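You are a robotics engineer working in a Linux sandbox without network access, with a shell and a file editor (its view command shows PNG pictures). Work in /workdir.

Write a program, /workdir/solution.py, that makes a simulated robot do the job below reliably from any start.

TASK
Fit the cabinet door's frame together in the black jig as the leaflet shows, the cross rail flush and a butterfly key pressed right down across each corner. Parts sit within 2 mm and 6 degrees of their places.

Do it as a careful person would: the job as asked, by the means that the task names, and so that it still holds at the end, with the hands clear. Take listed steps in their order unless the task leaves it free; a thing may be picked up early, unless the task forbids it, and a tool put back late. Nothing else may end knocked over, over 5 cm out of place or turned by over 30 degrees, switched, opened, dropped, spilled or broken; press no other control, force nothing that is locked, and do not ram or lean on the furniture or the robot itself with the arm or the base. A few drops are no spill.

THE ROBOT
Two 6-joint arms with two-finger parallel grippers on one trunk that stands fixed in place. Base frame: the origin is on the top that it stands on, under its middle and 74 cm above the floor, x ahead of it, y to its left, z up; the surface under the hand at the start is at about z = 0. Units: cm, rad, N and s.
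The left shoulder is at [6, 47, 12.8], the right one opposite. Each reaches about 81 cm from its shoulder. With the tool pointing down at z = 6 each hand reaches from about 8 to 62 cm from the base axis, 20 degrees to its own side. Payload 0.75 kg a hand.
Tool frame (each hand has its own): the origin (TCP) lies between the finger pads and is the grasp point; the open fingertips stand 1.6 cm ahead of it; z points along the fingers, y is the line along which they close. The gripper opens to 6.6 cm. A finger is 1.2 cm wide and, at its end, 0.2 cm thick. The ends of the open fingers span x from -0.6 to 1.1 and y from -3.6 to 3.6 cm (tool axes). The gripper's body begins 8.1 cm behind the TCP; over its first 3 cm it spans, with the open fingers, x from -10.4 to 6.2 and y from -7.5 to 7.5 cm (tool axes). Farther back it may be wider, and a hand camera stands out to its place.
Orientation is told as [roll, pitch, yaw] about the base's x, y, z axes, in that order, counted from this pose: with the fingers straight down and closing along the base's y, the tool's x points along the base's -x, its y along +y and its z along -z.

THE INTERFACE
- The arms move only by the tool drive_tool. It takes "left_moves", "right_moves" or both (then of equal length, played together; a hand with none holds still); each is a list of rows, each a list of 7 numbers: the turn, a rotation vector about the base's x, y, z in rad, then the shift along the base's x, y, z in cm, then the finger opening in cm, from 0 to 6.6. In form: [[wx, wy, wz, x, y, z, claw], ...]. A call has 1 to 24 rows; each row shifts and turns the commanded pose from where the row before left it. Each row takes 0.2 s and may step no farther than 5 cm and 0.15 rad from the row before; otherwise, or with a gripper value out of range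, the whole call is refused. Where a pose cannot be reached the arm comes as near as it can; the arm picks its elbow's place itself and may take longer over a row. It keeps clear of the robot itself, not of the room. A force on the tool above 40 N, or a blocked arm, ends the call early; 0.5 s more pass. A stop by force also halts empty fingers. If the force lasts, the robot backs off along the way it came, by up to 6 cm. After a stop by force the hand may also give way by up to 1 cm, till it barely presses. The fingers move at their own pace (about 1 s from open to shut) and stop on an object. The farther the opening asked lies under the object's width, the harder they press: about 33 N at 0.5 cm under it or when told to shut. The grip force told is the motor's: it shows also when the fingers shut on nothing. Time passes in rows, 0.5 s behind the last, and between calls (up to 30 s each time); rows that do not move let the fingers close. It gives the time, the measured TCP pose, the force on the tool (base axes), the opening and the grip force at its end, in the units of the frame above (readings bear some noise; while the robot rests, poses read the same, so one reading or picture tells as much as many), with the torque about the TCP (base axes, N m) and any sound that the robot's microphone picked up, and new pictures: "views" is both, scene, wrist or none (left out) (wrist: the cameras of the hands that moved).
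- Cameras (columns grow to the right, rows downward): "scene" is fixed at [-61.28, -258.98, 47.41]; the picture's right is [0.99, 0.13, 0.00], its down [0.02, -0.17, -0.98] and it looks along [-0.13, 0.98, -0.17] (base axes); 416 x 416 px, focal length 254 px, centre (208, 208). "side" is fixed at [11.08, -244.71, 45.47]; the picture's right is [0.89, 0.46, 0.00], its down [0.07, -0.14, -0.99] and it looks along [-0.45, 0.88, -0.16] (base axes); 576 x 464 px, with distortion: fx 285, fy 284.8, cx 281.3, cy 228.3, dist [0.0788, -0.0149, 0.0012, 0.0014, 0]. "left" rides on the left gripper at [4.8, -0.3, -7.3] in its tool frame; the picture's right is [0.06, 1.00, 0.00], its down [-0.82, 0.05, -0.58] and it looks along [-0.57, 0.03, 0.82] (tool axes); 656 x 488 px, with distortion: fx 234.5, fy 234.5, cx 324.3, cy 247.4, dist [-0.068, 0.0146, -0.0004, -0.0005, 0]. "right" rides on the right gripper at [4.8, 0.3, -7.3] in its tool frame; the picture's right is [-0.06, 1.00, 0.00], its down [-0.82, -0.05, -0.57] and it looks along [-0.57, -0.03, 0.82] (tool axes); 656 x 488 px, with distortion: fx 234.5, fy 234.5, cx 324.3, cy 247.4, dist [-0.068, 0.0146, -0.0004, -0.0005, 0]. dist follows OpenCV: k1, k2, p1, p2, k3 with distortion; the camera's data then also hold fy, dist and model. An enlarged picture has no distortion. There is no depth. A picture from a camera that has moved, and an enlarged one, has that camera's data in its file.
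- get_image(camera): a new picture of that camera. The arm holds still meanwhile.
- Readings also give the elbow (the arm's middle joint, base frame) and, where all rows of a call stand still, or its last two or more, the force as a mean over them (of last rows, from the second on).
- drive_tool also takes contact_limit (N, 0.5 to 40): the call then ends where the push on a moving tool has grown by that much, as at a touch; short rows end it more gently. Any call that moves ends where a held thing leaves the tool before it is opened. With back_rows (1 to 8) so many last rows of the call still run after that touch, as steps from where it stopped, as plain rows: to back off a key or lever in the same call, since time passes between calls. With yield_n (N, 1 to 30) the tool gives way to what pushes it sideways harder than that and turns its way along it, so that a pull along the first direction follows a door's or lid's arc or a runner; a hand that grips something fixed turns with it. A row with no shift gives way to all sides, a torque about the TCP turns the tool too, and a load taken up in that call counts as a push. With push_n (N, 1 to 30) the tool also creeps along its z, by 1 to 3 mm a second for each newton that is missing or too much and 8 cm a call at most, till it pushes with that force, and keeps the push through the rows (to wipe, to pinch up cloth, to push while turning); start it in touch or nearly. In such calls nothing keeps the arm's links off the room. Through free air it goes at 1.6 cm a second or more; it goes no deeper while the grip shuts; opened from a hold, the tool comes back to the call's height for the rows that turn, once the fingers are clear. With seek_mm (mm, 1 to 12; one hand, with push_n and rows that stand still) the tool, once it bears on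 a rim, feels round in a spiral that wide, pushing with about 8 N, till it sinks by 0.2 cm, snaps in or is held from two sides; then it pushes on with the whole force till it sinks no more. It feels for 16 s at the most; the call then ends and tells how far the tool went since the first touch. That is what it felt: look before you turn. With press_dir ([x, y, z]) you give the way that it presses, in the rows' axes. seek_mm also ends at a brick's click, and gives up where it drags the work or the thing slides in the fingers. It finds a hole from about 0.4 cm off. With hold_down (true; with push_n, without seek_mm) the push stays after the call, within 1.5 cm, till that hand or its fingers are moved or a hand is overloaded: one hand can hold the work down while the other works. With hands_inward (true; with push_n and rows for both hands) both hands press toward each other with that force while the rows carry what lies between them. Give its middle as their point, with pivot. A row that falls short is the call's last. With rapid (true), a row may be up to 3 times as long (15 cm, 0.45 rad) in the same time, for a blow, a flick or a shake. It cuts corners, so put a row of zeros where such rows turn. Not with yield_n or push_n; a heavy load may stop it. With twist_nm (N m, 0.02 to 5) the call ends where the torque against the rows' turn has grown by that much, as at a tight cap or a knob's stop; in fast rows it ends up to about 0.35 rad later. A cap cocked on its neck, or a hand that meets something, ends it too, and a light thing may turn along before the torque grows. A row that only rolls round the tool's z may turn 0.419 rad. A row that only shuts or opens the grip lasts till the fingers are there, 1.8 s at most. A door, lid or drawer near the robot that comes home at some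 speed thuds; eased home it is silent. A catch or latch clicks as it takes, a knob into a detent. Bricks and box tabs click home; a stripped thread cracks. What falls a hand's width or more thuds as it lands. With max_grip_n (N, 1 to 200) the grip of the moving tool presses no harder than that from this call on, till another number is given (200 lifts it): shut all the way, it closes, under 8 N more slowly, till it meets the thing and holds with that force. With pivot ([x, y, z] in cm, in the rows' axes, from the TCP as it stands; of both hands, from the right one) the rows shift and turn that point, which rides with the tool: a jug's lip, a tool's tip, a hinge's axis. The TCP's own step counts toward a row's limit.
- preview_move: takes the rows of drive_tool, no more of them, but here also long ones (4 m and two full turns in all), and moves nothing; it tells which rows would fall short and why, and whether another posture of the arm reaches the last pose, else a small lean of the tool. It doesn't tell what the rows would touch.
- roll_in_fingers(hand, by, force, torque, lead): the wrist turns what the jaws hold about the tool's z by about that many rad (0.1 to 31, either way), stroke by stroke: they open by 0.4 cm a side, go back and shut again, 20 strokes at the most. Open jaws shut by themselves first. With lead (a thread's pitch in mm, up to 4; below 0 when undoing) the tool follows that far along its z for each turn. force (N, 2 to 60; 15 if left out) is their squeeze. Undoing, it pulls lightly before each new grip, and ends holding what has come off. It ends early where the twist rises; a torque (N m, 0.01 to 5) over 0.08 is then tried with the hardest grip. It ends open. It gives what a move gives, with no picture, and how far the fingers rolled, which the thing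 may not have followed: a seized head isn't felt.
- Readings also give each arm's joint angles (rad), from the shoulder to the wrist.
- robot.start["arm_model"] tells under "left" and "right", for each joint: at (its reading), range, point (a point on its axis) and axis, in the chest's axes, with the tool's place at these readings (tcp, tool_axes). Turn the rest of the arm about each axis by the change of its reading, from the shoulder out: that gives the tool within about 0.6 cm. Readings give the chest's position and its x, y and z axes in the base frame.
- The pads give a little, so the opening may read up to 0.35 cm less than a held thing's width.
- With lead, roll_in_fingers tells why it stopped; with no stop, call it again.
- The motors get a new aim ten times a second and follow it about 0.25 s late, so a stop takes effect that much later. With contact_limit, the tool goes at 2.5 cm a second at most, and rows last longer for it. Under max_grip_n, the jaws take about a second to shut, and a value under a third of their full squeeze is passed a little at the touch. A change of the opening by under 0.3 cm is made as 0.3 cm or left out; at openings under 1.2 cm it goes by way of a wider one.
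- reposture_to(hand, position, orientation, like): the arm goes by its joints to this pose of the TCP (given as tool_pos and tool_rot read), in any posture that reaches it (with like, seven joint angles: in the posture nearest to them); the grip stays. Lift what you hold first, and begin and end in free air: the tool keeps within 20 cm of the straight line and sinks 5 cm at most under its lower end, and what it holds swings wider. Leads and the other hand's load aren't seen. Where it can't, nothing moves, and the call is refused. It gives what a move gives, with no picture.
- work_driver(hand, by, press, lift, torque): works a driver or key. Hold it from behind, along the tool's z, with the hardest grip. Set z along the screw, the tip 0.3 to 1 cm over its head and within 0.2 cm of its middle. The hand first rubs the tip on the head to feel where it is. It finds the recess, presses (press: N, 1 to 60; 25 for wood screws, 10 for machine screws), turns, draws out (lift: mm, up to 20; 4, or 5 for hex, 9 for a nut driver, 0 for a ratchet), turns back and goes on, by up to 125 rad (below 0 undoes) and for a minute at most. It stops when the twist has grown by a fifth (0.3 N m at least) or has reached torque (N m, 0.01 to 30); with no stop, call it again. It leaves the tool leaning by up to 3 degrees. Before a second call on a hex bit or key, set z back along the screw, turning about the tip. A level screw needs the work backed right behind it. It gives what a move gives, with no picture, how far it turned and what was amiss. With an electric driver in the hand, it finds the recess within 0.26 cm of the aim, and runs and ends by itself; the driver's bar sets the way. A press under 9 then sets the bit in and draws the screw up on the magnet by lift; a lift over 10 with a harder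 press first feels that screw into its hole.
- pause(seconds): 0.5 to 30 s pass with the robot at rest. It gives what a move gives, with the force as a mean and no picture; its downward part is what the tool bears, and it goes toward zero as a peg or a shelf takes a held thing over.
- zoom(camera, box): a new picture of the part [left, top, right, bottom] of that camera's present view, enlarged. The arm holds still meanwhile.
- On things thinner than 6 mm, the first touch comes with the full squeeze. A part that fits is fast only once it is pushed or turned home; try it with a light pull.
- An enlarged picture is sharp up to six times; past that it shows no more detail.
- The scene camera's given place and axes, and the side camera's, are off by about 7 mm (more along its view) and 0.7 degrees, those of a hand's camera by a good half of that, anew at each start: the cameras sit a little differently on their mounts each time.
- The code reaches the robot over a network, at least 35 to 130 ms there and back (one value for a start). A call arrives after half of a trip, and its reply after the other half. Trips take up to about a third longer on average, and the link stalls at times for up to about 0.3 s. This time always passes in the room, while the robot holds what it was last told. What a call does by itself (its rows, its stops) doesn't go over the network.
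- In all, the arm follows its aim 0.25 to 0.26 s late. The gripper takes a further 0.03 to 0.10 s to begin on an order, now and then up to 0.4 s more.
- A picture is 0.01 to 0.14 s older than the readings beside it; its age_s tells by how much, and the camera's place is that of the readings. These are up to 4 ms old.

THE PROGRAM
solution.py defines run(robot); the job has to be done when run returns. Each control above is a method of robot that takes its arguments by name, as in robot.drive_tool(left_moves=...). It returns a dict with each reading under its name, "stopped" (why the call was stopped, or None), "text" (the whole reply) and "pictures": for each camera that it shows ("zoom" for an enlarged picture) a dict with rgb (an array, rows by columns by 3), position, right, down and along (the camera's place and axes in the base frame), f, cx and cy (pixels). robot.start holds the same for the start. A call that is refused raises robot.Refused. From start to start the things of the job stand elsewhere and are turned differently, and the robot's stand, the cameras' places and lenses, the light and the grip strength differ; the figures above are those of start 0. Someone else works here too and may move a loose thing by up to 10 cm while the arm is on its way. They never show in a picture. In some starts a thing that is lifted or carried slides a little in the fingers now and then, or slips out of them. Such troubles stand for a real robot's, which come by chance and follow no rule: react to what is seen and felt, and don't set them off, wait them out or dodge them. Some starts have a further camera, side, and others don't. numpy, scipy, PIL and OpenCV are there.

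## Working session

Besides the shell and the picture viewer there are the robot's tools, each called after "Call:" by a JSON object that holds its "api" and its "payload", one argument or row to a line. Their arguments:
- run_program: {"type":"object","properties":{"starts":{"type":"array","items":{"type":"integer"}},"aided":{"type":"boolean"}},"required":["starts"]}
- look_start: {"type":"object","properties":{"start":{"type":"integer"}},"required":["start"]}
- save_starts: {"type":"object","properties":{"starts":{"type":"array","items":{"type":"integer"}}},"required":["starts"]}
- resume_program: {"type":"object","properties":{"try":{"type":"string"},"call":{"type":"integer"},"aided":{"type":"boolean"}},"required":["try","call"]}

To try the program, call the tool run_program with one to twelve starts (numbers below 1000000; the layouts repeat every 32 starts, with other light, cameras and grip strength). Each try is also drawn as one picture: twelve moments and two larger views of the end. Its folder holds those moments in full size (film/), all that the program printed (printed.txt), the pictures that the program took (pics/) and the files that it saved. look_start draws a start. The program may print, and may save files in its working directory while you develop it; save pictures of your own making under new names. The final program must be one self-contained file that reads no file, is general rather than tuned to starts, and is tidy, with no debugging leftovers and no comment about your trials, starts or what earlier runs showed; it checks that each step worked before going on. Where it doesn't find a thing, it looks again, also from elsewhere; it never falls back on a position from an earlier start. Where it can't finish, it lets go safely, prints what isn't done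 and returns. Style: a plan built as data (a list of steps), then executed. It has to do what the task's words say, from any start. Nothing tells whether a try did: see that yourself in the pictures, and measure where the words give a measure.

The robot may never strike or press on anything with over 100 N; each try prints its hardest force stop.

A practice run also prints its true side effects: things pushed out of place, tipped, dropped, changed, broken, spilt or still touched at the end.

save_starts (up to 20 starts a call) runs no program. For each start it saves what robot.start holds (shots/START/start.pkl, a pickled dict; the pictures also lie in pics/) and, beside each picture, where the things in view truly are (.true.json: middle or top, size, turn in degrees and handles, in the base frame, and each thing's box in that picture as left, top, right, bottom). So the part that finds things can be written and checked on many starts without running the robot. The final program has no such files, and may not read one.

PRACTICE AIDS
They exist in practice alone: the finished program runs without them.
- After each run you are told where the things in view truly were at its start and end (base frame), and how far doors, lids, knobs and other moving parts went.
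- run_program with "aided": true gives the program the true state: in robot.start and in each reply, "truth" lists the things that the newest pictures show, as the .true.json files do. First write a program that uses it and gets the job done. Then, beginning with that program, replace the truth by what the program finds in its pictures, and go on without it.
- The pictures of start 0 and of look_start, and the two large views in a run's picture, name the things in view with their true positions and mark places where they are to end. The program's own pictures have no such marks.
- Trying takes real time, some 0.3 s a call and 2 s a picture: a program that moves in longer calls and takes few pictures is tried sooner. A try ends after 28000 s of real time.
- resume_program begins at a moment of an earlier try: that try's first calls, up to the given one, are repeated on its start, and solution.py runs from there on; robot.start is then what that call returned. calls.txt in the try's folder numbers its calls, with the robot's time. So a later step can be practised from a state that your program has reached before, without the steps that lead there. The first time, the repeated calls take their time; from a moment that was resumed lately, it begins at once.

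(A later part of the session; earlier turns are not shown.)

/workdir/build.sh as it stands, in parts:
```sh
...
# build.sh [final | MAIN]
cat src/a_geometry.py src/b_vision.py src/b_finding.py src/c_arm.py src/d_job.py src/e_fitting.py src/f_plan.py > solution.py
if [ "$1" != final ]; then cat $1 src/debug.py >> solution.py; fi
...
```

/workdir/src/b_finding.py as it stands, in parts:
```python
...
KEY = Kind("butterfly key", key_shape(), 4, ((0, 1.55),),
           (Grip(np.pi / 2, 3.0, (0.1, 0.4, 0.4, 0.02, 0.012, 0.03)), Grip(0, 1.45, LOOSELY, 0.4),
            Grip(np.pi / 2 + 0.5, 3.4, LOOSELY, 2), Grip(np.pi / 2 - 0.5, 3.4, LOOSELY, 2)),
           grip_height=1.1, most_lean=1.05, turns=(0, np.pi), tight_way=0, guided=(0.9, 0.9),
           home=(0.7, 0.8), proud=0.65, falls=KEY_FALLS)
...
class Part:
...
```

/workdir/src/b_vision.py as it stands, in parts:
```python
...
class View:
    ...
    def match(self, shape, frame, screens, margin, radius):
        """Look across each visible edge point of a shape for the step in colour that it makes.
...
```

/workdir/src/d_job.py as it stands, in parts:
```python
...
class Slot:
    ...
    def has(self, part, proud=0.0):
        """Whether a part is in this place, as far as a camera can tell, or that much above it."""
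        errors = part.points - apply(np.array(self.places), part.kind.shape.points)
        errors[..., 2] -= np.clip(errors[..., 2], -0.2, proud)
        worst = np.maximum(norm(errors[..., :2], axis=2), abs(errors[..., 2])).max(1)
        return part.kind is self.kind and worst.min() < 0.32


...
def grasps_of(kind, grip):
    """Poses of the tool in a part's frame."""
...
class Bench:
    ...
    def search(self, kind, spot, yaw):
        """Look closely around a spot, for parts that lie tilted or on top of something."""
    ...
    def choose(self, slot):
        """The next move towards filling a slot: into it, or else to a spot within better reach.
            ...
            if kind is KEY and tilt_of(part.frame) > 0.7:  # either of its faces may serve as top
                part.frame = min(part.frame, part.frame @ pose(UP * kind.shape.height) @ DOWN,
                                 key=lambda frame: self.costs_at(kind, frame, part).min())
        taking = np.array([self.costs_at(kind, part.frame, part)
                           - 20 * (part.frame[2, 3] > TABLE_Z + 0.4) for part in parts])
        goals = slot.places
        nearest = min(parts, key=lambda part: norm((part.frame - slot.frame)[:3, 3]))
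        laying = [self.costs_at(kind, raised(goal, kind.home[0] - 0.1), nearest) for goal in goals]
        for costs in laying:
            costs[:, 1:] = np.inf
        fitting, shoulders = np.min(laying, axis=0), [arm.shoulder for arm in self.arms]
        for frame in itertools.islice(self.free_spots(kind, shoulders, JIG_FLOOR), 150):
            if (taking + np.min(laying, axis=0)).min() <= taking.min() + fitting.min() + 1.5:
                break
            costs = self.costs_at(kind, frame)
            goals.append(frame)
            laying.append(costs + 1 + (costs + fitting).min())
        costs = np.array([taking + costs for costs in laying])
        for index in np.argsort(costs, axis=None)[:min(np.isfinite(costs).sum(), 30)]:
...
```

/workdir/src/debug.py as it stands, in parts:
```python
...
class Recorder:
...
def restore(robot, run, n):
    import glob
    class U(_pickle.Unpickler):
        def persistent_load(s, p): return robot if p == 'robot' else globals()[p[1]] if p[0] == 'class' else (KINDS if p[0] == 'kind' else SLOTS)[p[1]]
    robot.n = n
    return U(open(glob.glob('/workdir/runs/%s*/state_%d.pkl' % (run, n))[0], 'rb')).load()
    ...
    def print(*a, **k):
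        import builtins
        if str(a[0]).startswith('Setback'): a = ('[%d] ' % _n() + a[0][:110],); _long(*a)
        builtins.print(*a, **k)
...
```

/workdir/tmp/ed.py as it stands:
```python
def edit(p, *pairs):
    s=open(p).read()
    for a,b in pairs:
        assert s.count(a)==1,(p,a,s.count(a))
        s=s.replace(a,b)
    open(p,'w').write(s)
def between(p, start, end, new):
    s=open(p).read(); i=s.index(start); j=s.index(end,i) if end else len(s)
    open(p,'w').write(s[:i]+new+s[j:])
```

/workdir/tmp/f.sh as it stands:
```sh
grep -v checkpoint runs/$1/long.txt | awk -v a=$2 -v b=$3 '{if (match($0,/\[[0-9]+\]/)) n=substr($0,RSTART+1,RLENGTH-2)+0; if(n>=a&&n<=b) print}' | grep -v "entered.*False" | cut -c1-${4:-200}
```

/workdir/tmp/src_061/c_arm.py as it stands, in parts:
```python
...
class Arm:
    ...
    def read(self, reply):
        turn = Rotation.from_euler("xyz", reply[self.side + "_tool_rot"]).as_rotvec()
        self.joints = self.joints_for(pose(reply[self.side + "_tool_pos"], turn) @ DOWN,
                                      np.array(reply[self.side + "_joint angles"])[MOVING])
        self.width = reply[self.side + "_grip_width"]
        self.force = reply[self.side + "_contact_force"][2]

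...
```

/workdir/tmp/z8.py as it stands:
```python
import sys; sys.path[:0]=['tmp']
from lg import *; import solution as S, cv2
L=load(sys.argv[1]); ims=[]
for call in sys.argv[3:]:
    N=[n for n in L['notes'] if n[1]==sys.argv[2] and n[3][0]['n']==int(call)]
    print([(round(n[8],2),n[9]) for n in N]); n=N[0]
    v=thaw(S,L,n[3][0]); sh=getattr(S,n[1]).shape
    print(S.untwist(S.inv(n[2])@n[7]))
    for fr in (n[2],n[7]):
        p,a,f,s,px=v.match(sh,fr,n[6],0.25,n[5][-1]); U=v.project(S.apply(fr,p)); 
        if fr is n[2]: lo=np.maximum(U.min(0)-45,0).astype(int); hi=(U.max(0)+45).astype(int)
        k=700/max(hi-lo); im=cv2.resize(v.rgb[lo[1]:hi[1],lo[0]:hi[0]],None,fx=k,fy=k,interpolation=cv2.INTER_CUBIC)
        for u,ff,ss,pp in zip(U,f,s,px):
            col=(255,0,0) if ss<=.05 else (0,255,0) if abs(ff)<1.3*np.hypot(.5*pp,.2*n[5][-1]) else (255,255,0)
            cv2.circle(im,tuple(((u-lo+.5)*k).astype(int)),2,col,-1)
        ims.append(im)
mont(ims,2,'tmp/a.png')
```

Call:
{"api": "run_program", "payload": {
  "starts": [166,142,118,170,171,172,173,174,175,176,177,178],
  "aided": true
}}

```text
start 166: the program ran to its end; ended at 977 s after 646 calls; force stops 0; side effects: none; picture: runs/064_start166/film.png
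truly, at the start (base frame, cm): long maple rail middle [36.2, 6.1, 0.9], turned -6.0 degrees; long maple rail middle [35.7, 13.3, 0.9], turned 0.0 degrees; short maple side middle [12.7, -17.7, 0.9], turned 55.0 degrees; short maple side middle [40.6, -53.6, 0.9], turned 75.0 degrees; walnut cross rail middle [46.6, 20.8, 0.9], turned -2.0 degrees; walnut butterfly key middle [31.6, -48.6, 1.0], turned -171.0 degrees; walnut butterfly key middle [27.1, -41.3, 1.0], turned 9.0 degrees; walnut butterfly key middle [43.8, -36.0, 1.0], turned 108.0 degrees; walnut butterfly key middle [50.4, -39.5, 1.0], turned -163.0 degrees; spindle knob middle [38.0, 51.0, 18.7], turned -90.0 degrees; worn sanding sleeve middle [38.0, 51.0, 12.4], turned -90.0 degrees; new sanding sleeve middle [31.0, 33.5, 3.8], turned -90.0 degrees; sanding machine leaflet middle [62.4, 72.5, 13.3], turned -90.0 degrees; blue scrap tray middle [34.0, 73.5, 1.8], turned -90.0 degrees; cabinet door leaflet middle [62.4, -15.0, 13.3], turned -90.0 degrees
truly, at the end (base frame, cm): long maple rail middle [28.5, -15.0, 2.4], turned -90.0 degrees; long maple rail middle [43.5, -15.0, 2.4], turned 90.0 degrees; short maple side middle [36.1, -4.0, 2.4], turned 180.0 degrees; short maple side middle [36.0, -26.0, 2.4], turned 0.0 degrees; walnut cross rail middle [36.0, -15.0, 2.4], turned 0.0 degrees; walnut butterfly key middle [43.4, -4.2, 3.1], turned 135.0 degrees; walnut butterfly key middle [28.7, -4.2, 3.1], turned 45.0 degrees; walnut butterfly key middle [43.3, -25.8, 3.1], turned -134.0 degrees; walnut butterfly key middle [28.7, -25.8, 3.1], turned -45.0 degrees; spindle knob middle [38.0, 51.0, 18.7], turned -90.0 degrees; worn sanding sleeve middle [38.0, 51.0, 12.4], turned -90.0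 degrees; blue scrap tray middle [34.0, 73.5, 1.8], turned -90.0 degrees; cabinet door leaflet middle [62.4, -15.0, 13.3], turned -90.0 degrees; new sanding sleeve middle [31.0, 33.5, 3.8], turned -90.0 degrees; sanding machine leaflet middle [62.4, 72.5, 13.3], turned -90.0 degrees
[74] survey llsscbbbb tall 2 cal [6, 6]
l9/0 l10/0 l7/0 l11/0 s13/1 s12/0 c9/0 c14/1 b6/0 b9/0 b9/0 b20/12! b12/1 The frame is fitted together.
calls 646 real 634 s, cpu 50 s

start 142: the program ran to its end; ended at 1282 s after 799 calls; force stops 0; side effects: none; picture: runs/064_start142/film.png
truly, at the start (base frame, cm): long maple rail middle [37.2, 18.4, 0.9], turned 0.0 degrees; long maple rail middle [29.3, 24.2, 0.9], turned 179.0 degrees; short maple side middle [28.8, -30.0, 0.9], turned -83.0 degrees; short maple side middle [16.8, -19.8, 0.9], turned -63.0 degrees; walnut cross rail middle [29.1, 34.7, 0.9], turned 156.0 degrees; walnut butterfly key middle [22.0, -38.9, 1.0], turned 35.0 degrees; walnut butterfly key middle [39.0, -31.5, 1.0], turned -53.0 degrees; walnut butterfly key middle [62.1, -33.8, 1.0], turned 62.0 degrees; cabinet door leaflet middle [61.6, -6.5, 13.3], turned -88.0 degrees; new sanding sleeve middle [31.0, 43.5, 3.8], turned -90.0 degrees
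truly, at the end (base frame, cm): long maple rail middle [28.5, -5.0, 2.4], turned -90.0 degrees; long maple rail middle [43.5, -5.0, 2.4], turned 90.0 degrees; short maple side middle [36.0, 6.0, 2.4], turned -180.0 degrees; short maple side middle [36.0, -16.0, 2.4], turned 0.0 degrees; walnut cross rail middle [36.0, -5.0, 2.4], turned 180.0 degrees; walnut butterfly key middle [43.3, -15.8, 3.1], turned 45.0 degrees; walnut butterfly key middle [43.3, 5.8, 3.1], turned 135.0 degrees; walnut butterfly key middle [28.7, 5.9, 3.1], turned -135.0 degrees; walnut butterfly key middle [28.7, -15.7, 3.1], turned -45.0 degrees; worn sanding sleeve middle [38.0, 61.0, 12.4], turned -90.0 degrees; cabinet door leaflet middle [61.6, -6.5, 13.3], turned -88.0 degrees; blue scrap tray middle [34.0, 83.5, 1.8], turned -90.0 degrees; new sanding sleeve middle [31.0, 43.5, 3.8], turned -90.0 degrees
[71] survey llsscbbbb tall 2 cal [6, 6]
l10/0 l7/0 l9/0 [205] Setback in 'fit the left side': the short side has shifted in the fingers
[251] survey sscbbbb tall 2 cal [8, 10]
[251] TURN short side -2
s16/2 s18/2 c13/0 c13/1 b10/2 b8/0 b9/0 b10/0 b11/0 b14/2 The frame is fitted together.
calls 799 real 952 s, cpu 185 s

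start 118: the program ran to its end; ended at 1363 s after 815 calls; force stops 0; side effects: none; picture: runs/064_start118/film.png
truly, at the start (base frame, cm): long maple rail middle [17.2, 15.9, 0.9], turned 8.0 degrees; long maple rail middle [25.9, 23.8, 0.9], turned -2.0 degrees; short maple side middle [26.4, -50.0, 0.9], turned 179.0 degrees; short maple side middle [6.1, -21.5, 0.9], turned 133.0 degrees; walnut cross rail middle [38.8, 36.4, 0.9], turned 146.0 degrees; walnut butterfly key middle [27.3, -27.9, 1.0], turned -128.0 degrees; walnut butterfly key middle [25.2, -35.9, 1.0], turned -121.0 degrees; walnut butterfly key middle [41.6, -36.6, 1.0], turned 11.0 degrees; walnut butterfly key middle [33.3, -29.0, 1.0], turned -9.0 degrees; cabinet door leaflet middle [51.3, -4.1, 13.3], turned -89.0 degrees
truly, at the end (base frame, cm): long maple rail middle [33.5, -5.0, 2.4], turned 90.0 degrees; long maple rail middle [18.5, -5.1, 2.4], turned -90.0 degrees; short maple side middle [26.0, 6.0, 2.4], turned -180.0 degrees; short maple side middle [26.0, -16.0, 2.4], turned 0.0 degrees; walnut cross rail middle [26.0, -5.1, 2.4], turned -180.0 degrees; walnut butterfly key middle [18.7, -15.9, 3.1], turned -45.0 degrees; walnut butterfly key middle [18.6, 5.7, 3.1], turned -134.0 degrees; walnut butterfly key middle [33.3, 5.8, 3.1], turned 135.0 degrees; walnut butterfly key middle [33.3, -15.9, 3.1], turned 45.0 degrees; spindle knob middle [28.0, 61.0, 18.7], turned -90.0 degrees; clamping washer middle [28.0, 61.0, 17.0], turned -90.0 degrees; worn sanding sleeve middle [28.0, 61.0, 12.4], turned -90.0 degrees; cabinet door leaflet middle [51.3, -4.1, 13.3], turned -89.0 degrees; blue scrap tray middle [24.0, 83.5, 1.8], turned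 -90.0 degrees; new sanding sleeve middle [21.0, 43.5, 3.8], turned -90.0 degrees; sanding machine leaflet middle [52.4, 82.5, 13.3], turned -90.0 degrees
[71] survey llsscbbbb tall 2 cal [6, 6]
[75] Setback in 'fit the far rail': the long rail is no longer where it was
[116] survey llsscbbbb tall 2 cal [6, 6]
[135] Setback in 'fit the far rail': the left arm was stopped (stopped in row 11 (left hand): the held thing left th
[183] survey llsscbbbb tall 2 cal [8, 6]
l9/0 [235] Setback in 'fit the near rail': the left arm was stopped (stopped in row 6 (left hand): the held thing left th
[282] survey lsscbbbb tall 2 cal [12, 6]
[298] Setback in 'fit the near rail': the left arm was stopped (stopped in row 6 (left hand): the held thing left th
[344] survey lsscbbbb tall 2 cal [13, 6]
l8/0 [404] Setback in 'fit the left side': the right arm was stopped (stopped in row 14 (right hand): the held thing left
[452] survey sscbbbb tall 2 cal [15, 8]
s14/0 s17/0 c9/0 b6/1 b9/1 b8/1 b14/1 The frame is fitted together.
calls 815 real 946 s, cpu 165 s

start 170: the program ran to its end; ended at 1073 s after 707 calls; force stops 0; side effects: none; picture: runs/064_start170/film.png
truly, at the start (base frame, cm): long maple rail middle [35.4, 19.6, 0.9], turned -5.0 degrees; long maple rail middle [50.1, 28.2, 0.9], turned 2.0 degrees; short maple side middle [25.4, -25.6, 0.9], turned 128.0 degrees; short maple side middle [50.9, -36.3, 0.9], turned -55.0 degrees; walnut cross rail middle [49.4, 43.2, 0.9], turned 138.0 degrees; walnut butterfly key middle [30.6, -38.6, 1.0], turned -128.0 degrees; walnut butterfly key middle [23.6, -47.7, 1.0], turned -16.0 degrees; walnut butterfly key middle [46.7, -23.4, 1.0], turned -60.0 degrees; cabinet door leaflet middle [61.4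, 0.2, 13.3], turned -92.0 degrees; new sanding sleeve middle [31.0, 48.5, 3.8], turned -90.0 degrees
truly, at the end (base frame, cm): long maple rail middle [43.5, 0.0, 2.4], turned 90.0 degrees; long maple rail middle [28.5, 0.0, 2.4], turned -90.0 degrees; short maple side middle [36.0, 11.0, 2.4], turned 180.0 degrees; short maple side middle [35.9, -11.0, 2.4], turned 0.0 degrees; walnut cross rail middle [36.0, 0.0, 2.4], turned 0.0 degrees; walnut butterfly key middle [28.7, 10.8, 3.1], turned -136.0 degrees; walnut butterfly key middle [43.3, 10.8, 3.1], turned -47.0 degrees; walnut butterfly key middle [28.7, -10.8, 3.1], turned 133.0 degrees; walnut butterfly key middle [43.3, -10.8, 3.1], turned 44.0 degrees; worn sanding sleeve middle [38.0, 66.0, 12.4], turned -90.0 degrees; new sanding sleeve middle [31.0, 48.5, 3.8], turned -90.0 degrees; cabinet door leaflet middle [61.4, 0.2, 13.3], turned -92.0 degrees; blue scrap tray middle [34.0, 88.5, 1.8], turned -90.0 degrees
[72] survey llsscbbbb tall 2 cal [6, 6]
l11/0 [116] Setback in 'fit the near rail': the long rail is no longer where it was
[158] survey lsscbbbb tall 2 cal [8, 6]
l8/0 s9/0 s16/0 s14/0 c13/2 b9/0 b8/0 b9/0 b11/0 b9/1 b10/0 b12/0 The frame is fitted together.
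calls 707 real 711 s, cpu 63 s

start 171: the program ran to its end; ended at 998 s after 679 calls; force stops 0; side effects: none; picture: runs/064_start171/film.png
truly, at the start (base frame, cm): long maple rail middle [30.6, 14.2, 0.9], turned -2.0 degrees; long maple rail middle [35.1, 22.2, 0.9], turned -3.0 degrees; short maple side middle [40.3, -25.9, 0.9], turned 10.0 degrees; short maple side middle [10.0, -27.1, 0.9], turned 137.0 degrees; walnut cross rail middle [43.7, 37.4, 0.9], turned 113.0 degrees; walnut butterfly key middle [34.7, -36.7, 1.0], turned 55.0 degrees; walnut butterfly key middle [39.8, -35.0, 1.0], turned 46.0 degrees; walnut butterfly key middle [27.7, -36.5, 1.0], turned -71.0 degrees; walnut butterfly key middle [60.2, -35.3, 1.0], turned 44.0 degrees; cabinet door leaflet middle [62.0, -3.9, 13.3], turned -90.0 degrees; new sanding sleeve middle [31.0, 43.5, 3.8], turned -90.0 degrees
truly, at the end (base frame, cm): long maple rail middle [28.5, -5.0, 2.4], turned -90.0 degrees; long maple rail middle [43.5, -5.0, 2.4], turned 90.0 degrees; short maple side middle [35.9, -16.0, 2.4], turned 0.0 degrees; short maple side middle [36.0, 6.0, 2.4], turned -180.0 degrees; walnut cross rail middle [36.0, -5.0, 2.4], turned 180.0 degrees; walnut butterfly key middle [43.2, 5.8, 3.1], turned 134.0 degrees; walnut butterfly key middle [28.7, 5.8, 3.1], turned -135.0 degrees; walnut butterfly key middle [43.3, -15.8, 3.1], turned 43.0 degrees; walnut butterfly key middle [28.7, -15.8, 3.1], turned -46.0 degrees; worn sanding sleeve middle [38.0, 61.0, 12.4], turned -90.0 degrees; cabinet door leaflet middle [62.0, -3.9, 13.3], turned -90.0 degrees; blue scrap tray middle [34.0, 83.5, 1.8], turned -90.0 degrees; new sanding sleeve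 middle [31.0, 43.5, 3.8], turned -90.0 degrees
[71] survey llsscbbbb tall 2 cal [6, 6]
l16/3 l10/0 l8/0 s16/0 s19/1 s12/1 c9/0 c12/1 b9/0 b8/0 b9/0 b10/1 b10/1 The frame is fitted together.
calls 679 real 638 s, cpu 52 s

start 172: the program ran to its end; ended at 941 s after 631 calls; force stops 0; side effects: none; picture: runs/064_start172/film.png
truly, at the start (base frame, cm): long maple rail middle [17.7, 20.4, 0.9], turned -1.0 degrees; long maple rail middle [18.9, 26.4, 0.9], turned -1.0 degrees; short maple side middle [46.3, -32.4, 0.9], turned -69.0 degrees; short maple side middle [21.1, -20.9, 0.9], turned -6.0 degrees; walnut cross rail middle [31.4, 38.7, 0.9], turned 23.0 degrees; walnut butterfly key middle [29.6, -47.4, 1.0], turned -82.0 degrees; cabinet door leaflet middle [51.6, 1.1, 13.3], turned -88.0 degrees
truly, at the end (base frame, cm): long maple rail middle [18.5, -0.1, 2.4], turned -90.0 degrees; long maple rail middle [33.5, 0.1, 2.4], turned 90.0 degrees; short maple side middle [26.0, -11.0, 2.4], turned 0.0 degrees; short maple side middle [26.0, 11.0, 2.4], turned -180.0 degrees; walnut cross rail middle [26.0, 0.0, 2.4], turned 0.0 degrees; walnut butterfly key middle [33.3, 10.9, 3.1], turned 135.0 degrees; walnut butterfly key middle [18.7, 10.8, 3.1], turned 45.0 degrees; walnut butterfly key middle [33.3, -10.8, 3.1], turned -134.0 degrees; walnut butterfly key middle [18.7, -10.8, 3.1], turned 135.0 degrees; spindle knob middle [28.0, 66.0, 18.7], turned -90.0 degrees; clamping washer middle [28.0, 66.0, 17.0], turned -90.0 degrees; worn sanding sleeve middle [28.0, 66.0, 12.4], turned -90.0 degrees; new sanding sleeve middle [21.0, 48.5, 3.8], turned -90.0 degrees; cabinet door leaflet middle [51.6, 1.1, 13.3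], turned -88.0 degrees; blue scrap tray middle [24.0, 88.5, 1.8], turned -90.0 degrees; sanding machine leaflet middle [52.3, 87.5, 13.3], turned -90.0 degrees
[71] survey llsscbbbb tall 2 cal [6, 6]
l9/0 l10/0 s8/0 s12/1 s12/0 c11/1 b7/0 b12/1 b10/0 b12/1 b9/1 b11/0 ?l The frame is fitted together.
calls 631 real 622 s, cpu 51 s

start 173: the program ran to its end; ended at 1015 s after 659 calls; force stops 0; side effects: none; picture: runs/064_start173/film.png
truly, at the start (base frame, cm): long maple rail middle [27.7, 22.0, 0.9], turned -176.0 degrees; long maple rail middle [36.0, 32.0, 0.9], turned -12.0 degrees; short maple side middle [31.5, -41.1, 0.9], turned 42.0 degrees; short maple side middle [26.6, -28.0, 0.9], turned 179.0 degrees; walnut cross rail middle [38.2, 43.9, 0.9], turned 19.0 degrees; walnut butterfly key middle [20.5, -35.3, 1.0], turned 98.0 degrees; walnut butterfly key middle [25.2, -20.0, 1.0], turned 98.0 degrees; walnut butterfly key middle [31.2, -22.9, 1.0], turned -2.0 degrees; walnut butterfly key middle [52.1, -28.5, 1.0], turned 132.0 degrees; cabinet door leaflet middle [57.4, 0.0, 13.3], turned -90.0 degrees; new sanding sleeve middle [26.0, 48.5, 3.8], turned -90.0 degrees
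truly, at the end (base frame, cm): long maple rail middle [23.5, 0.1, 2.4], turned -90.0 degrees; long maple rail middle [38.5, -0.1, 2.4], turned 90.0 degrees; short maple side middle [31.0, 11.0, 2.4], turned -180.0 degrees; short maple side middle [31.0, -11.0, 2.4], turned 0.0 degrees; walnut cross rail middle [31.0, 0.0, 2.4], turned -1.0 degrees; walnut butterfly key middle [38.3, -10.8, 3.1], turned -137.0 degrees; walnut butterfly key middle [23.7, 10.9, 3.1], turned -135.0 degrees; walnut butterfly key middle [38.3, 10.8, 3.1], turned 134.0 degrees; walnut butterfly key middle [23.7, -10.7, 3.1], turned 134.0 degrees; worn sanding sleeve middle [33.0, 66.0, 12.4], turned -90.0 degrees; new sanding sleeve middle [26.0, 48.5, 3.8], turned -90.0 degrees; cabinet door leaflet middle [57.4, 0.0, 13.3], turned -90.0 degrees; blue scrap tray middle [29.0, 88.5, 1.8], turned -90.0 degrees; sanding machine leaflet middle [57.3, 87.5, 13.3], turned -90.0 degrees
[77] survey llsscbbbb tall 2 cal [6, 8]
l11/0 l11/3 s8/0 s14/0 s23/2 c9/0 b9/0 b15/1 b9/0 b10/0 b13/1 b9/1 The frame is fitted together.
calls 659 real 678 s, cpu 76 s

start 174: the program ran to its end; ended at 1236 s after 798 calls; force stops 0; side effects: none; picture: runs/064_start174/film.png
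truly, at the start (base frame, cm): long maple rail middle [37.3, 18.3, 0.9], turned 0.0 degrees; long maple rail middle [29.3, 24.2, 0.9], turned 179.0 degrees; short maple side middle [28.8, -30.0, 0.9], turned -83.0 degrees; short maple side middle [16.7, -19.8, 0.9], turned -63.0 degrees; walnut cross rail middle [29.1, 34.7, 0.9], turned 156.0 degrees; walnut butterfly key middle [39.0, -31.5, 1.0], turned -53.0 degrees; walnut butterfly key middle [62.1, -33.9, 1.0], turned 62.0 degrees; cabinet door leaflet middle [61.6, -6.5, 13.3], turned -88.0 degrees; new sanding sleeve middle [31.0, 43.5, 3.8], turned -90.0 degrees
truly, at the end (base frame, cm): long maple rail middle [43.5, -5.0, 2.4], turned 90.0 degrees; long maple rail middle [28.5, -5.0, 2.4], turned -90.0 degrees; short maple side middle [36.0, 6.0, 2.4], turned 180.0 degrees; short maple side middle [36.0, -16.0, 2.4], turned 0.0 degrees; walnut cross rail middle [36.0, -5.0, 2.4], turned 0.0 degrees; walnut butterfly key middle [43.3, -15.8, 3.1], turned 46.0 degrees; walnut butterfly key middle [43.3, 5.8, 3.1], turned 135.0 degrees; walnut butterfly key middle [28.6, 5.8, 3.1], turned 45.0 degrees; walnut butterfly key middle [28.7, -15.7, 3.1], turned -45.0 degrees; spindle knob middle [38.0, 61.0, 18.7], turned -90.0 degrees; clamping washer middle [38.0, 61.0, 17.0], turned -90.0 degrees; worn sanding sleeve middle [38.0, 61.0, 12.4], turned -90.0 degrees; cabinet door leaflet middle [61.6, -6.5, 13.3], turned -88.0 degrees; new sanding sleeve middle [31.0, 43.5, 3.8], turned -90.0 degrees
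[71] survey llsscbbbb tall 2 cal [6, 6]
l11/0 [113] Setback in 'fit the far rail': the long rail is no longer where it was
[157] survey llsscbbbb tall 2 cal [6, 6]
l9/0 l8/0 l8/0 l10/1 s8/0 s11/1 s11/0 c8/0 c12/0 b9/0 b7/0 b8/0 b8/0 b9/0 b10/0 The frame is fitted together.
calls 798 real 972 s, cpu 226 s

start 175: the program ran to its end; ended at 1255 s after 752 calls; force stops 0; side effects: none; picture: runs/064_start175/film.png
truly, at the start (base frame, cm): long maple rail middle [30.3, 23.4, 0.9], turned 1.0 degrees; long maple rail middle [27.2, 31.5, 0.9], turned 1.0 degrees; short maple side middle [31.8, -22.1, 0.9], turned 6.0 degrees; short maple side middle [37.4, -31.7, 0.9], turned -179.0 degrees; walnut cross rail middle [39.4, 42.6, 0.9], turned 148.0 degrees; walnut butterfly key middle [30.0, -45.9, 1.0], turned -102.0 degrees; walnut butterfly key middle [28.4, -40.2, 1.0], turned 142.0 degrees; cabinet door leaflet middle [57.4, 0.0, 13.3], turned -90.0 degrees; new sanding sleeve middle [26.0, 48.5, 3.8], turned -90.0 degrees
truly, at the end (base frame, cm): long maple rail middle [38.5, 0.0, 2.4], turned 90.0 degrees; long maple rail middle [23.5, 0.0, 2.4], turned -90.0 degrees; short maple side middle [31.0, -11.0, 2.4], turned 0.0 degrees; short maple side middle [31.0, 11.0, 2.4], turned -180.0 degrees; walnut cross rail middle [31.0, 0.0, 2.4], turned -180.0 degrees; walnut butterfly key middle [38.3, 10.8, 3.1], turned 135.0 degrees; walnut butterfly key middle [23.7, -10.8, 3.1], turned -45.0 degrees; walnut butterfly key middle [38.3, -10.8, 3.1], turned 45.0 degrees; walnut butterfly key middle [23.7, 10.8, 3.1], turned -134.0 degrees; spindle knob middle [33.0, 66.0, 18.7], turned -90.0 degrees; clamping washer middle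 [33.0, 66.0, 17.0], turned -90.0 degrees; worn sanding sleeve middle [33.0, 66.0, 12.4], turned -90.0 degrees; new sanding sleeve middle [26.0, 48.5, 3.8], turned -90.0 degrees; cabinet door leaflet middle [57.4, 0.0, 13.3], turned -90.0 degrees; blue scrap tray middle [29.0, 88.5, 1.8], turned -90.0 degrees; sanding machine leaflet middle [57.3, 87.5, 13.3], turned -90.0 degrees
[76] survey llsscbbb tall 2 cal [6, 8]
l8/0 l9/0 s8/0 [205] Setback in 'fit the left side': the left arm was stopped (stopped in row 6 (left hand): the held thing left th
[253] survey sscbbbb tall 2 cal [12, 8]
s15/1 s27/4 c12/0 b10/0 b11/0 b10/0 b9/0 b9/0 b9/0 b8/1 The frame is fitted together.
calls 752 real 920 s, cpu 161 s

start 176: the program ran to its end; ended at 906 s after 595 calls; force stops 0; side effects: none; picture: runs/064_start176/film.png
truly, at the start (base frame, cm): long maple rail middle [30.5, 20.4, 0.9], turned 0.0 degrees; long maple rail middle [27.0, 27.1, 0.9], turned 2.0 degrees; short maple side middle [13.9, -7.2, 0.9], turned -83.0 degrees; short maple side middle [3.2, -27.5, 0.9], turned -23.0 degrees; walnut cross rail middle [26.6, 41.4, 0.9], turned -171.0 degrees; walnut butterfly key middle [17.2, -39.5, 1.0], turned -63.0 degrees; walnut butterfly key middle [37.2, -25.3, 1.0], turned -66.0 degrees; walnut butterfly key middle [42.0, -32.9, 1.0], turned -44.0 degrees; walnut butterfly key middle [37.0, -41.0, 1.0], turned -162.0 degrees; cabinet door leaflet middle [55.8, -5.0, 13.3], turned -92.0 degrees; new sanding sleeve middle [26.0, 48.5, 3.8], turned -90.0 degrees
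truly, at the end (base frame, cm): long maple rail middle [23.5, 0.1, 2.4], turned -90.0 degrees; long maple rail middle [38.5, 0.0, 2.4], turned 90.0 degrees; short maple side middle [31.0, 11.0, 2.4], turned 180.0 degrees; short maple side middle [31.0, -11.0, 2.4], turned 0.0 degrees; walnut cross rail middle [31.0, 0.0, 2.4], turned 0.0 degrees; walnut butterfly key middle [23.7, -10.8, 3.1], turned -46.0 degrees; walnut butterfly key middle [38.3, -10.8, 3.1], turned 43.0 degrees; walnut butterfly key middle [23.7, 10.9, 3.1], turned 45.0 degrees; walnut butterfly key middle [38.3, 10.9, 3.1], turned 135.0 degrees; worn sanding sleeve middle [33.0, 66.0, 12.4], turned -90.0 degrees; new sanding sleeve middle [26.0, 48.5, 3.8], turned -90.0 degrees; cabinet door leaflet middle [55.8, -5.0, 13.3], turned -92.0 degrees; blue scrap tray middle [29.0, 88.5, 1.8], turned -90.0 degrees
[72] survey llsscbbbb tall 2 cal [6, 6]
l9/0 l10/0 s13/1 s17/2 c10/0 b11/0 b11/0 b9/0 b9/0 b9/0 b10/0 The frame is fitted together.
calls 595 real 590 s, cpu 48 s

start 177: the program ran to its end; ended at 1014 s after 683 calls; force stops 0; side effects: none; picture: runs/064_start177/film.png
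truly, at the start (base frame, cm): long maple rail middle [34.5, 15.5, 0.9], turned -1.0 degrees; long maple rail middle [35.7, 26.0, 0.9], turned -10.0 degrees; short maple side middle [38.1, -26.5, 0.9], turned -2.0 degrees; short maple side middle [37.0, -32.9, 0.9], turned 2.0 degrees; walnut cross rail middle [42.4, 40.1, 0.9], turned 98.0 degrees; walnut butterfly key middle [17.2, -21.9, 1.0], turned -62.0 degrees; walnut butterfly key middle [19.9, -45.3, 1.0], turned -15.0 degrees; walnut butterfly key middle [33.3, -39.5, 1.0], turned 38.0 degrees; walnut butterfly key middle [49.9, -35.2, 1.0], turned -57.0 degrees; cabinet door leaflet middle [61.5, -2.9, 13.3], turned -89.0 degrees; new sanding sleeve middle [31.0, 43.5, 3.8], turned -90.0 degrees
truly, at the end (base frame, cm): long maple rail middle [43.5, -4.9, 2.4], turned 90.0 degrees; long maple rail middle [28.5, -5.0, 2.4], turned -90.0 degrees; short maple side middle [36.0, 6.0, 2.4], turned -180.0 degrees; short maple side middle [36.0, -16.0, 2.4], turned 0.0 degrees; walnut cross rail middle [36.0, -5.0, 2.4], turned -180.0 degrees; walnut butterfly key middle [43.2, -15.8, 3.1], turned -135.0 degrees; walnut butterfly key middle [28.6, -15.9, 3.1], turned 135.0 degrees; walnut butterfly key middle [43.3, 5.8, 3.1], turned -45.0 degrees; walnut butterfly key middle [28.6, 5.8, 3.1], turned -135.0 degrees; spindle knob middle [38.0, 61.0, 18.7], turned -90.0 degrees; worn sanding sleeve middle [38.0, 61.0, 12.4], turned -90.0 degrees; cabinet door leaflet middle [61.5, -2.9, 13.3], turned -89.0 degrees; new sanding sleeve middle [31.0, 43.5, 3.8], turned -90.0 degrees; blue scrap tray middle [34.0, 83.5, 1.8], turned -90.0 degrees
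[71] survey llsscbbbb tall 2 cal [6, 6]
l10/0 l9/0 l9/0 s9/0 s28/2 s14/1 c10/0 c11/0 b6/2 b7/0 b10/1 b8/0 b10/0 The frame is fitted together.
calls 683 real 726 s, cpu 100 s

start 178: the program ran to its end; ended at 966 s after 650 calls; force stops 0; side effects: none; picture: runs/064_start178/film.png
truly, at the start (base frame, cm): long maple rail middle [33.5, 20.7, 0.9], turned 8.0 degrees; long maple rail middle [35.3, 31.2, 0.9], turned 0.0 degrees; short maple side middle [13.3, -7.7, 0.9], turned 96.0 degrees; short maple side middle [30.1, -21.7, 0.9], turned 162.0 degrees; walnut cross rail middle [35.4, 40.9, 0.9], turned 12.0 degrees; walnut butterfly key middle [21.7, -41.7, 1.0], turned -31.0 degrees; walnut butterfly key middle [19.1, -37.0, 1.0], turned -109.0 degrees; walnut butterfly key middle [30.1, -39.5, 1.0], turned -109.0 degrees; walnut butterfly key middle [55.1, -25.9, 1.0], turned -23.0 degrees; cabinet door leaflet middle [61.8, -0.3, 13.3], turned -89.0 degrees; new sanding sleeve middle [31.0, 48.5, 3.8], turned -90.0 degrees
truly, at the end (base frame, cm): long maple rail middle [28.5, 0.0, 2.4], turned -90.0 degrees; long maple rail middle [43.5, 0.0, 2.4], turned 90.0 degrees; short maple side middle [36.0, 11.0, 2.4], turned -180.0 degrees; short maple side middle [36.0, -11.0, 2.4], turned 0.0 degrees; walnut cross rail middle [36.0, 0.0, 2.4], turned 180.0 degrees; walnut butterfly key middle [28.7, 10.8, 3.1], turned 45.0 degrees; walnut butterfly key middle [28.6, -10.8, 3.1], turned -45.0 degrees; walnut butterfly key middle [43.3, 10.8, 3.1], turned 135.0 degrees; walnut butterfly key middle [43.3, -10.8, 3.1], turned -135.0 degrees; spindle knob middle [38.0, 66.0, 18.7], turned -90.0 degrees; clamping washer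 middle [38.0, 66.0, 17.0], turned -90.0 degrees; worn sanding sleeve middle [38.0, 66.0, 12.4], turned -90.0 degrees; new sanding sleeve middle [31.0, 48.5, 3.8], turned -90.0 degrees; cabinet door leaflet middle [61.8, -0.3, 13.3], turned -89.0 degrees; blue scrap tray middle [34.0, 88.5, 1.8], turned -90.0 degrees
[72] survey llsscbbbb tall 2 cal [6, 6]
l7/0 l14/0 s12/0 s20/1 c12/0 b8/0 b8/0 b10/0 b10/0 b8/0 [521] Setback in 'fit the far right key': the butterfly key has not stayed in
[570] survey bb tall 2 cal [18, 10]
b9/1 The frame is fitted together.
calls 650 real 686 s, cpu 83 s
```

```bash
cd /workdir; sh tmp/f.sh 064_start166 570 640 230; echo ------; sh tmp/f.sh 064_start178 485 610 230; echo -----; sh tmp/f.sh 064_start142 165 330 230; echo; sh tmp/f.sh 064_start175 60 80 230; python tmp/ks.py 064 | head -8
```

```text
  [572] load w 2.9 K0.81/70 K0.83/70 K0.80/70 K0.84/70 K0.83/70 K0.80/70 K0.79/70 -0.054 0.080 0.408 -0.000 -0.001 0.005
  [575] load w 2.9 K0.94/70 K0.90/70 K0.60/70 K0.94/70 K0.77/70 K0.59/70 K0.81/70 -0.005 0.005 0.045 0.000 -0.000 0.002
  [575] gauge J0.86/74 R0.88/80 S0.96/80 -0.015 0.156 -0.005 0.000 0.000 -0.001
  [597] settle False n 20 wig 12 -0.3,1.0,8.2*(11) -0.2,2.0,8.3*(11) -0.4,2.2,8.3*(9) -0.4,2.1,8.1*(11) -0.4,4.0,8.4*(12) -0.3,4.7,8.3*(9) -0.3,4.8,8.3*(12) -0.1,6.2,8.3*(10) 20 -0 -16 F 1 1 12
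  [601] load w 2.9 K0.26/66 K0.97/70 K0.91/70 K0.93/70 K0.99/70 K0.97/70 K0.91/70 0.004 -0.344 -0.582 0.000 -0.000 0.018
  [601] gauge J0.83/63 R0.42/73 S0.46/70 -0.026 0.093 0.008 0.000 0.000 0.001
  [615] settle True n 12 wig 1 0.4,0.7,13.5(1) 0.3,0.0,13.1(1) -0.6,-1.8,11.4(2) -0.1,-1.1,10.1(1) -0.1,1.0,7.8(4) -0.7,2.4,6.9*(3) -0.7,3.5,4.6(3) -0.5,3.4,2.7(4) 8 -4 1 F 2 3 5
  [619] entered butterfly key K0.73/70 K0.79/70 K0.79/70 0.01 0.04 0.49 -0.02 -0.01 0.00 True
  [636] confirm far rail True R0.92/480 R0.92/480 R0.90/430 0.02 -0.07 0.02 -0.019 0.017 -0.007
  [636] confirm near rail True R0.94/545 R0.94/548 R0.96/475 -0.02 -0.06 -0.09 -0.017 -0.007 0.002
  [636] confirm left side True S0.91/315 S0.91/315 S0.52/382 -0.06 -0.09 -0.04 -0.006 -0.011 0.006
  [636] confirm right side True S0.86/447 S0.85/444 S0.85/429 0.10 -0.03 0.02 0.005 0.002 0.001
  [636] confirm cross rail True C0.78/538 C0.78/568 C0.45/692 -0.06 0.05 0.03 -0.003 0.018 -0.010
  [636] confirm near left key True K0.88/176 K0.87/176 0.05 0.10 -0.11 0.008 0.003 0.001
  [636] confirm far right key True K0.82/175 K0.82/175 -0.03 0.04 -0.02 0.003 -0.011 0.008
  [636] confirm near right key True K0.78/163 K0.77/163 -0.09 0.02 0.08 -0.007 0.012 -0.007
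  [640] confirm far rail True R0.93/524 R0.93/524 R0.51/556 0.02 -0.05 0.01 -0.015 0.000 0.000
  [640] confirm near rail True R0.91/679 R0.91/679 R0.89/604 0.05 -0.03 0.04 0.009 -0.001 0.003
  [640] confirm left side True S0.85/394 S0.86/395 S0.54/397 -0.09 -0.09 -0.02 -0.010 -0.010 0.007
  [640] confirm right side True S0.88/299 S0.88/298 S0.88/305 0.12 -0.04 0.05 0.000 -0.004 0.001
  [640] confirm cross rail True C0.81/588 C0.80/588 C0.49/692 -0.11 0.08 -0.00 0.021 -0.004 -0.000
  [640] confirm near left key True K0.91/165 K0.88/164 0.05 0.04 -0.08 -0.011 -0.005 -0.002
  [640] confirm near right key True K0.94/161 K0.93/161 -0.01 -0.00 0.03 -0.013 -0.008 -0.001
------
  [485] locate K1.00/70 0.26 0.13 -0.06 -0.04
  [491] locate K0.93/70 0.03 0.00 0.12 -0.00
  [502] load w 2.9 K0.93/61 K0.69/61 K0.66/61 K0.84/61 K0.98/62 K0.95/61 K0.94/62 0.112 -0.119 0.036 0.002 0.003 0.000
  [507] load w 2.88 K0.89/62 K0.89/62 K0.90/62 K0.74/62 K0.98/61 K0.97/62 K0.76/62 0.042 -0.057 -0.003 0.005 -0.001 0.004
  [507] gauge J0.98/97 R0.99/84 S1.00/86 0.050 0.009 0.011 0.000 0.000 -0.023
  [517] settle True n 8 wig 0 -0.9,0.5,17.2(0) -0.7,-0.6,15.7(0) -0.5,-0.4,14.7(-1) -0.2,-0.3,14.2(1) 1.2,0.1,13.0(3) 1.4,0.4,9.3(-0) 1.1,0.2,7.3(1) 1.5,0.4,5.0(3) -4 -2 2 F 1 2 5
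[521] Setback in 'fit the far right key': the butterfly key has not stayed in
  [570] entered butterfly key K0.74/151 K0.62/168 K0.38/183 -0.01 0.01 -0.15 0.05 0.02 -0.03 True
  [570] search butterfly key 7 -11 1 cpu 26 -17.0 -36.8 -1.5 t0.00 | 7.4 -10.9 0.4 t0.03
[570] survey bb tall 2 cal [18, 10]
  [573] entered butterfly key K0.90/88 K0.91/89 K0.61/88 -0.00 0.11 0.22 -0.00 -0.01 -0.00 True
  [587] confirm far right key True K0.83/169 K0.83/169 0.01 -0.03 -0.15 0.016 0.020 -0.012
[587] near right key right span 3.0 cost 1.6 lean 0.45 spot 0.0 
  [589] locate K0.84/70 0.07 -0.19 0.04 0.01
  [595] locate K0.97/70 -0.01 0.01 -0.03 0.00
  [605] load w 2.9 K0.97/60 K1.00/61 K0.79/61 K0.93/61 K0.98/61 K0.79/61 K0.98/61 -0.131 -0.064 0.100 -0.001 -0.003 0.001
  [608] load w 2.9 K0.97/61 K0.97/61 K0.97/61 K0.92/61 K0.97/61 K0.97/61 K0.92/61 0.004 0.003 -0.035 -0.001 0.000 0.000
  [608] gauge J0.77/75 R0.86/65 S0.91/70 -0.001 -0.068 0.045 0.000 0.000 -0.029
-----
  [168] load w 3.93 R0.90/184 R0.90/184 R0.90/184 R0.90/184 R0.90/184 R0.90/184 R0.90/184 0.005 0.000 0.008 -0.002 0.000 0.001
  [168] gauge J1.00/24 -0.082 0.008 0.052 -0.000 0.000 -0.001
  [179] settle True n 9 wig 0 0.8,-0.9,15.0(0) 0.5,1.2,13.8(0) 0.7,0.4,13.6(0) 0.6,0.3,12.9(1) -1.4,-0.8,8.7(-1) 0.8,-0.5,5.8(1) 0.1,-0.8,1.4(-1) 2.2,-0.6,0.6(2) 6 -10 0 F 0 -2 3
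  [186] confirm near rail True R0.90/694 R0.91/694 R0.85/626 0.03 -0.01 0.02 0.018 -0.001 -0.002
[186] left side right span 4.0 cost 1.0 lean 0.00 spot 0.0 RELAY -20 5 -2
  [190] locate S1.00/208 -0.05 0.06 -0.00 0.00
  [196] locate S1.00/200 -0.02 0.02 0.01 0.00
[205] Setback in 'fit the left side': the short side has shifted in the fingers
  [206] STOPPED stopped (right hand): the held thing left the tool; the commanded pose is now the measured one
  [251] search short side -7 -25 4 cpu 18 -19.3 -14.8 -1.4 t0.02 | -11.5 -25.5 0.3 t3.12
[251] survey sscbbbb tall 2 cal [8, 10]
[251] TURN short side -2
  handover right cost 4.6 | lean 0.45 spot 3.0 | lean 0.45 spot 0.0 -7 4 29
  [254] locate S0.94/214 0.02 0.07 0.05 0.00
  [259] locate S0.94/214 -0.01 -0.02 -0.02 0.00
  [268] load w 3.91 S0.85/177 S0.85/177 S0.85/177 S0.85/177 S0.85/177 S0.85/177 S0.85/177 -0.096 0.064 0.026 0.005 -0.024 0.007
  [270] load w 3.91 S0.86/176 S0.86/176 S0.86/176 S0.61/176 S0.86/176 S0.86/176 S0.61/176 0.007 -0.009 -0.006 0.009 -0.002 -0.001
  [273] locate S0.97/227 0.11 0.12 0.05 0.00
  [275] locate S0.96/212 0.03 -0.04 -0.00 -0.00
  [282] load w 3.9 S0.79/156 S0.89/163 S0.72/150 S0.27/179 S0.89/163 S0.72/149 S0.31/179 -0.105 -0.126 -0.215 0.001 -0.001 -0.001
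  [308] search short side -21 21 -1 cpu 14 -19.3 -14.8 -1.4 t0.02 | -20.9 21.6 -1.5 t0.02
[308] left side left span 4.0 cost 0.0 lean 0.00 spot 0.0 
  [310] locate S1.00/189 0.05 -0.14 0.01 -0.00
  [316] locate S1.00/181 0.01 -0.00 0.01 0.00
  [324] load w 3.91 S1.00/137 S1.00/137 S1.00/137 S0.54/169 S1.00/137 S1.00/137 S0.58/164 -0.043 0.104 -0.112 0.004 0.002 0.004
  [327] load w 3.9 S0.55/150 S0.89/142 S0.89/142 S0.43/148 S0.89/142 S0.89/142 S0.43/138 0.024 0.014 -0.421 -0.002 -0.003 -0.001
  [327] gauge J0.97/35 0.110 0.031 -0.044 0.000 0.001 0.002

  [76] search butterfly key 0 0 0 cpu 23 -1.0 -46.0 -1.5 t0.00 | -2.7 -40.2 -1.5 t0.00 | -22.0 -33.6 -1.5 t0.00
[76] survey llsscbbb tall 2 cal [6, 8]
[76] far rail left span 4.0 cost 0.4 lean 0.15 spot 1.3 
  [80] locate R1.00/243 -0.07 -0.01 0.02 0.00
0 90 7 wig mean 2.3 >=4: 1 fail 2 roll sd 0.001 0.002
90 115 9 wig mean 0.6 >=4: 0 fail 0 roll sd 0.005 0.008
115 200 33 wig mean 0.4 >=4: 0 fail 0 roll sd 0.010 0.011
('064_start166', '575', 70, 0.45, 'False', 12, 8.3, -0.0, 0.0, False)
('064_start178', '507', 62, 0.3, 'True', 0, 5.0, 0.002, 0.005, False)
-4 0 0 | -3 0 0 | -2 1 0 | -1 2 0 | 0 2 0 | 1 7 0 | 2 15 0 | 3 7 0 | 4 5 0 | 5 4 1 | 6 4 0 | 7 0 0 | 8 0 1 | 9 0 0 | 10 0 0 | 
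('064_start118', '769', 110, 0.0, 'True', 1, 6.5, -0.002, -0.001, True)
('064_start142', '573', 122, 0.15, 'True', 0, 6.9, 0.001, -0.0, True)
```

```bash
cd /workdir && export OMP_NUM_THREADS=1 OPENBLAS_NUM_THREADS=1; python - <<'EOF'
import sys; sys.path.insert(0, 'tmp')
from ed import *
edit('src/d_job.py', ('''        for costs in laying:
            costs[:, 1:] = np.inf
''', '''        overhead = abs(grasps_of(kind, kind.grips[0])[:, 2, 0] - 0.45) < 0.2
        for costs in laying:
            costs[:, 0] += 2 * overhead * (kind is KEY)  # the camera would see no flank to go by
            costs[:, 1:] = np.inf
'''))
EOF
./build.sh; cat > tmp/ke.py <<'EOF'
import sys,glob,re; sys.path[:0]=['tmp']
from lg import *; import solution as S
class R: pass
for f in sorted(glob.glob('runs/06[34]*/long.txt')):
    run=f[5:-9]; T=open(f).read().split('\n')
    for i,l in enumerate(T):
        m=re.match(r'== checkpoint (.* key) (\d+)',l)
        if m and 'span' in T[i+1] and float(re.search(r'lean ([\d.]+)',T[i+1]).group(1))>.2:
            j=S.restore(R(),run,int(m.group(2))); slot=[s for s in S.SLOTS if s.name==m.group(1)][0]
            S._long=lambda *a:None
            mv=j.choose(slot)
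            print(run,T[i+1][:70],'->',mv.arm.side,'cost %.1f lean %.2f'%(mv.cost,np.arcsin(mv.grasp[2,0])),'' if slot.has(S.Part(slot.kind,mv.goal)) else 'RELAY')
EOF
python tmp/ke.py
```

```text
063_start137 [573] near right key right span 3.0 cost 0.7 lean 0.30 spot 0.0  -> right cost 1.9 lean -0.45 
063_start162 [507] near right key right span 3.0 cost 5.7 lean 0.45 spot 0.0  -> right cost 6.6 lean 0.45 RELAY
063_start163 [609] near right key right span 3.0 cost 1.8 lean 0.45 spot 0.0  -> right cost 1.8 lean -0.45 
063_start164 [526] far left key right span 3.0 cost 2.2 lean 0.45 spot 0.0  -> right cost 2.2 lean -0.45 
063_start165 [513] far left key right span 3.0 cost 2.2 lean 0.45 spot 0.0  -> right cost 1.7 lean 0.00 RELAY
063_start165 [677] near right key right span 3.0 cost 1.6 lean 0.45 spot 0.0  -> right cost 2.6 lean 0.45 RELAY
063_start166 [583] near right key right span 3.0 cost 1.9 lean 0.45 spot 0.0  -> right cost 2.2 lean -0.45 
063_start166 [671] near right key right span 1.4 cost -13.0 lean 0.75 spot 0.0 RELA -> right cost -13.0 lean 0.75 RELAY
063_start166 [726] near right key right span 3.0 cost -13.1 lean 1.05 spot 0.0 RELA -> right cost -13.1 lean -1.05 RELAY
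063_start167 [600] near right key right span 3.4 cost 6.6 lean 0.45 spot 0.0 RELAY  -> right cost 6.6 lean 0.45 RELAY
063_start168 [724] near right key right span 1.4 cost 4.8 lean 0.45 spot 0.0 RELAY  -> right cost 4.8 lean 0.45 RELAY
063_start169 [561] near right key right span 3.0 cost 0.7 lean 0.30 spot 0.0  -> right cost 1.8 lean -0.45 
064_start118 [596] far left key right span 3.0 cost 0.8 lean 0.30 spot 0.0  -> right cost 0.8 lean -0.30 
064_start142 [493] far left key right span 3.0 cost 2.0 lean 0.45 spot 0.0  -> right cost 1.7 lean 0.00 RELAY
064_start142 [693] near right key right span 1.4 cost 2.5 lean 0.30 spot 0.0 RELAY  -> right cost 2.5 lean 0.30 RELAY
064_start166 [555] near right key right span 3.0 cost 1.9 lean 0.45 spot 0.0  -> right cost 2.3 lean -0.45 
064_start170 [553] far right key right span 3.0 cost 0.7 lean 0.30 spot 0.0  -> right cost 0.7 lean -0.30 
064_start174 [510] far left key right span 3.0 cost 2.0 lean 0.45 spot 0.0  -> right cost 1.7 lean 0.00 RELAY
064_start174 [699] near right key right span 1.4 cost 3.0 lean 0.30 spot 0.0 RELAY  -> right cost 3.0 lean 0.30 RELAY
064_start175 [655] near right key right span 3.4 cost 6.6 lean 0.45 spot 0.0 RELAY  -> right cost 6.6 lean 0.45 RELAY
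064_start176 [536] near right key right span 3.0 cost 1.6 lean 0.45 spot 0.0  -> right cost 2.6 lean 0.45 RELAY
064_start177 [430] far left key right span 3.0 cost 2.1 lean 0.45 spot 0.0  -> right cost 2.1 lean -0.45 
064_start177 [584] near right key right span 1.4 cost 9.4 lean 0.45 spot 0.0 RELAY  -> right cost 9.4 lean 0.45 RELAY
064_start178 [387] near left key right span 3.0 cost 1.7 lean 0.30 spot 0.0 RELAY - -> right cost 1.7 lean 0.30 RELAY
064_start178 [481] far right key right span 3.0 cost 1.3 lean 0.30 spot 0.0  -> right cost 1.6 lean -0.45 
064_start178 [587] near right key right span 3.0 cost 1.6 lean 0.45 spot 0.0  -> right cost 2.0 lean -0.45 
```

```bash
cd /workdir && python tmp/ov.py 064_start142 196 206 1 2 && cp tmp/a.png tmp/b.png; grep "\[521\]" runs/064_start178/long.txt; python tmp/z8.py 064_start178 KEY 521
```

```text
  [521] entered butterfly key K0.69/70 K0.67/70 K0.61/70 -0.05 -0.05 0.17 0.04 -0.02 -0.00 False
[521] Setback in 'fit the far right key': the butterfly key has not stayed in
[(np.float64(0.69), 70), (np.float64(0.67), 70), (np.float64(0.61), 70)]
[-0.045 -0.049  0.167  0.043 -0.018 -0.003]
```

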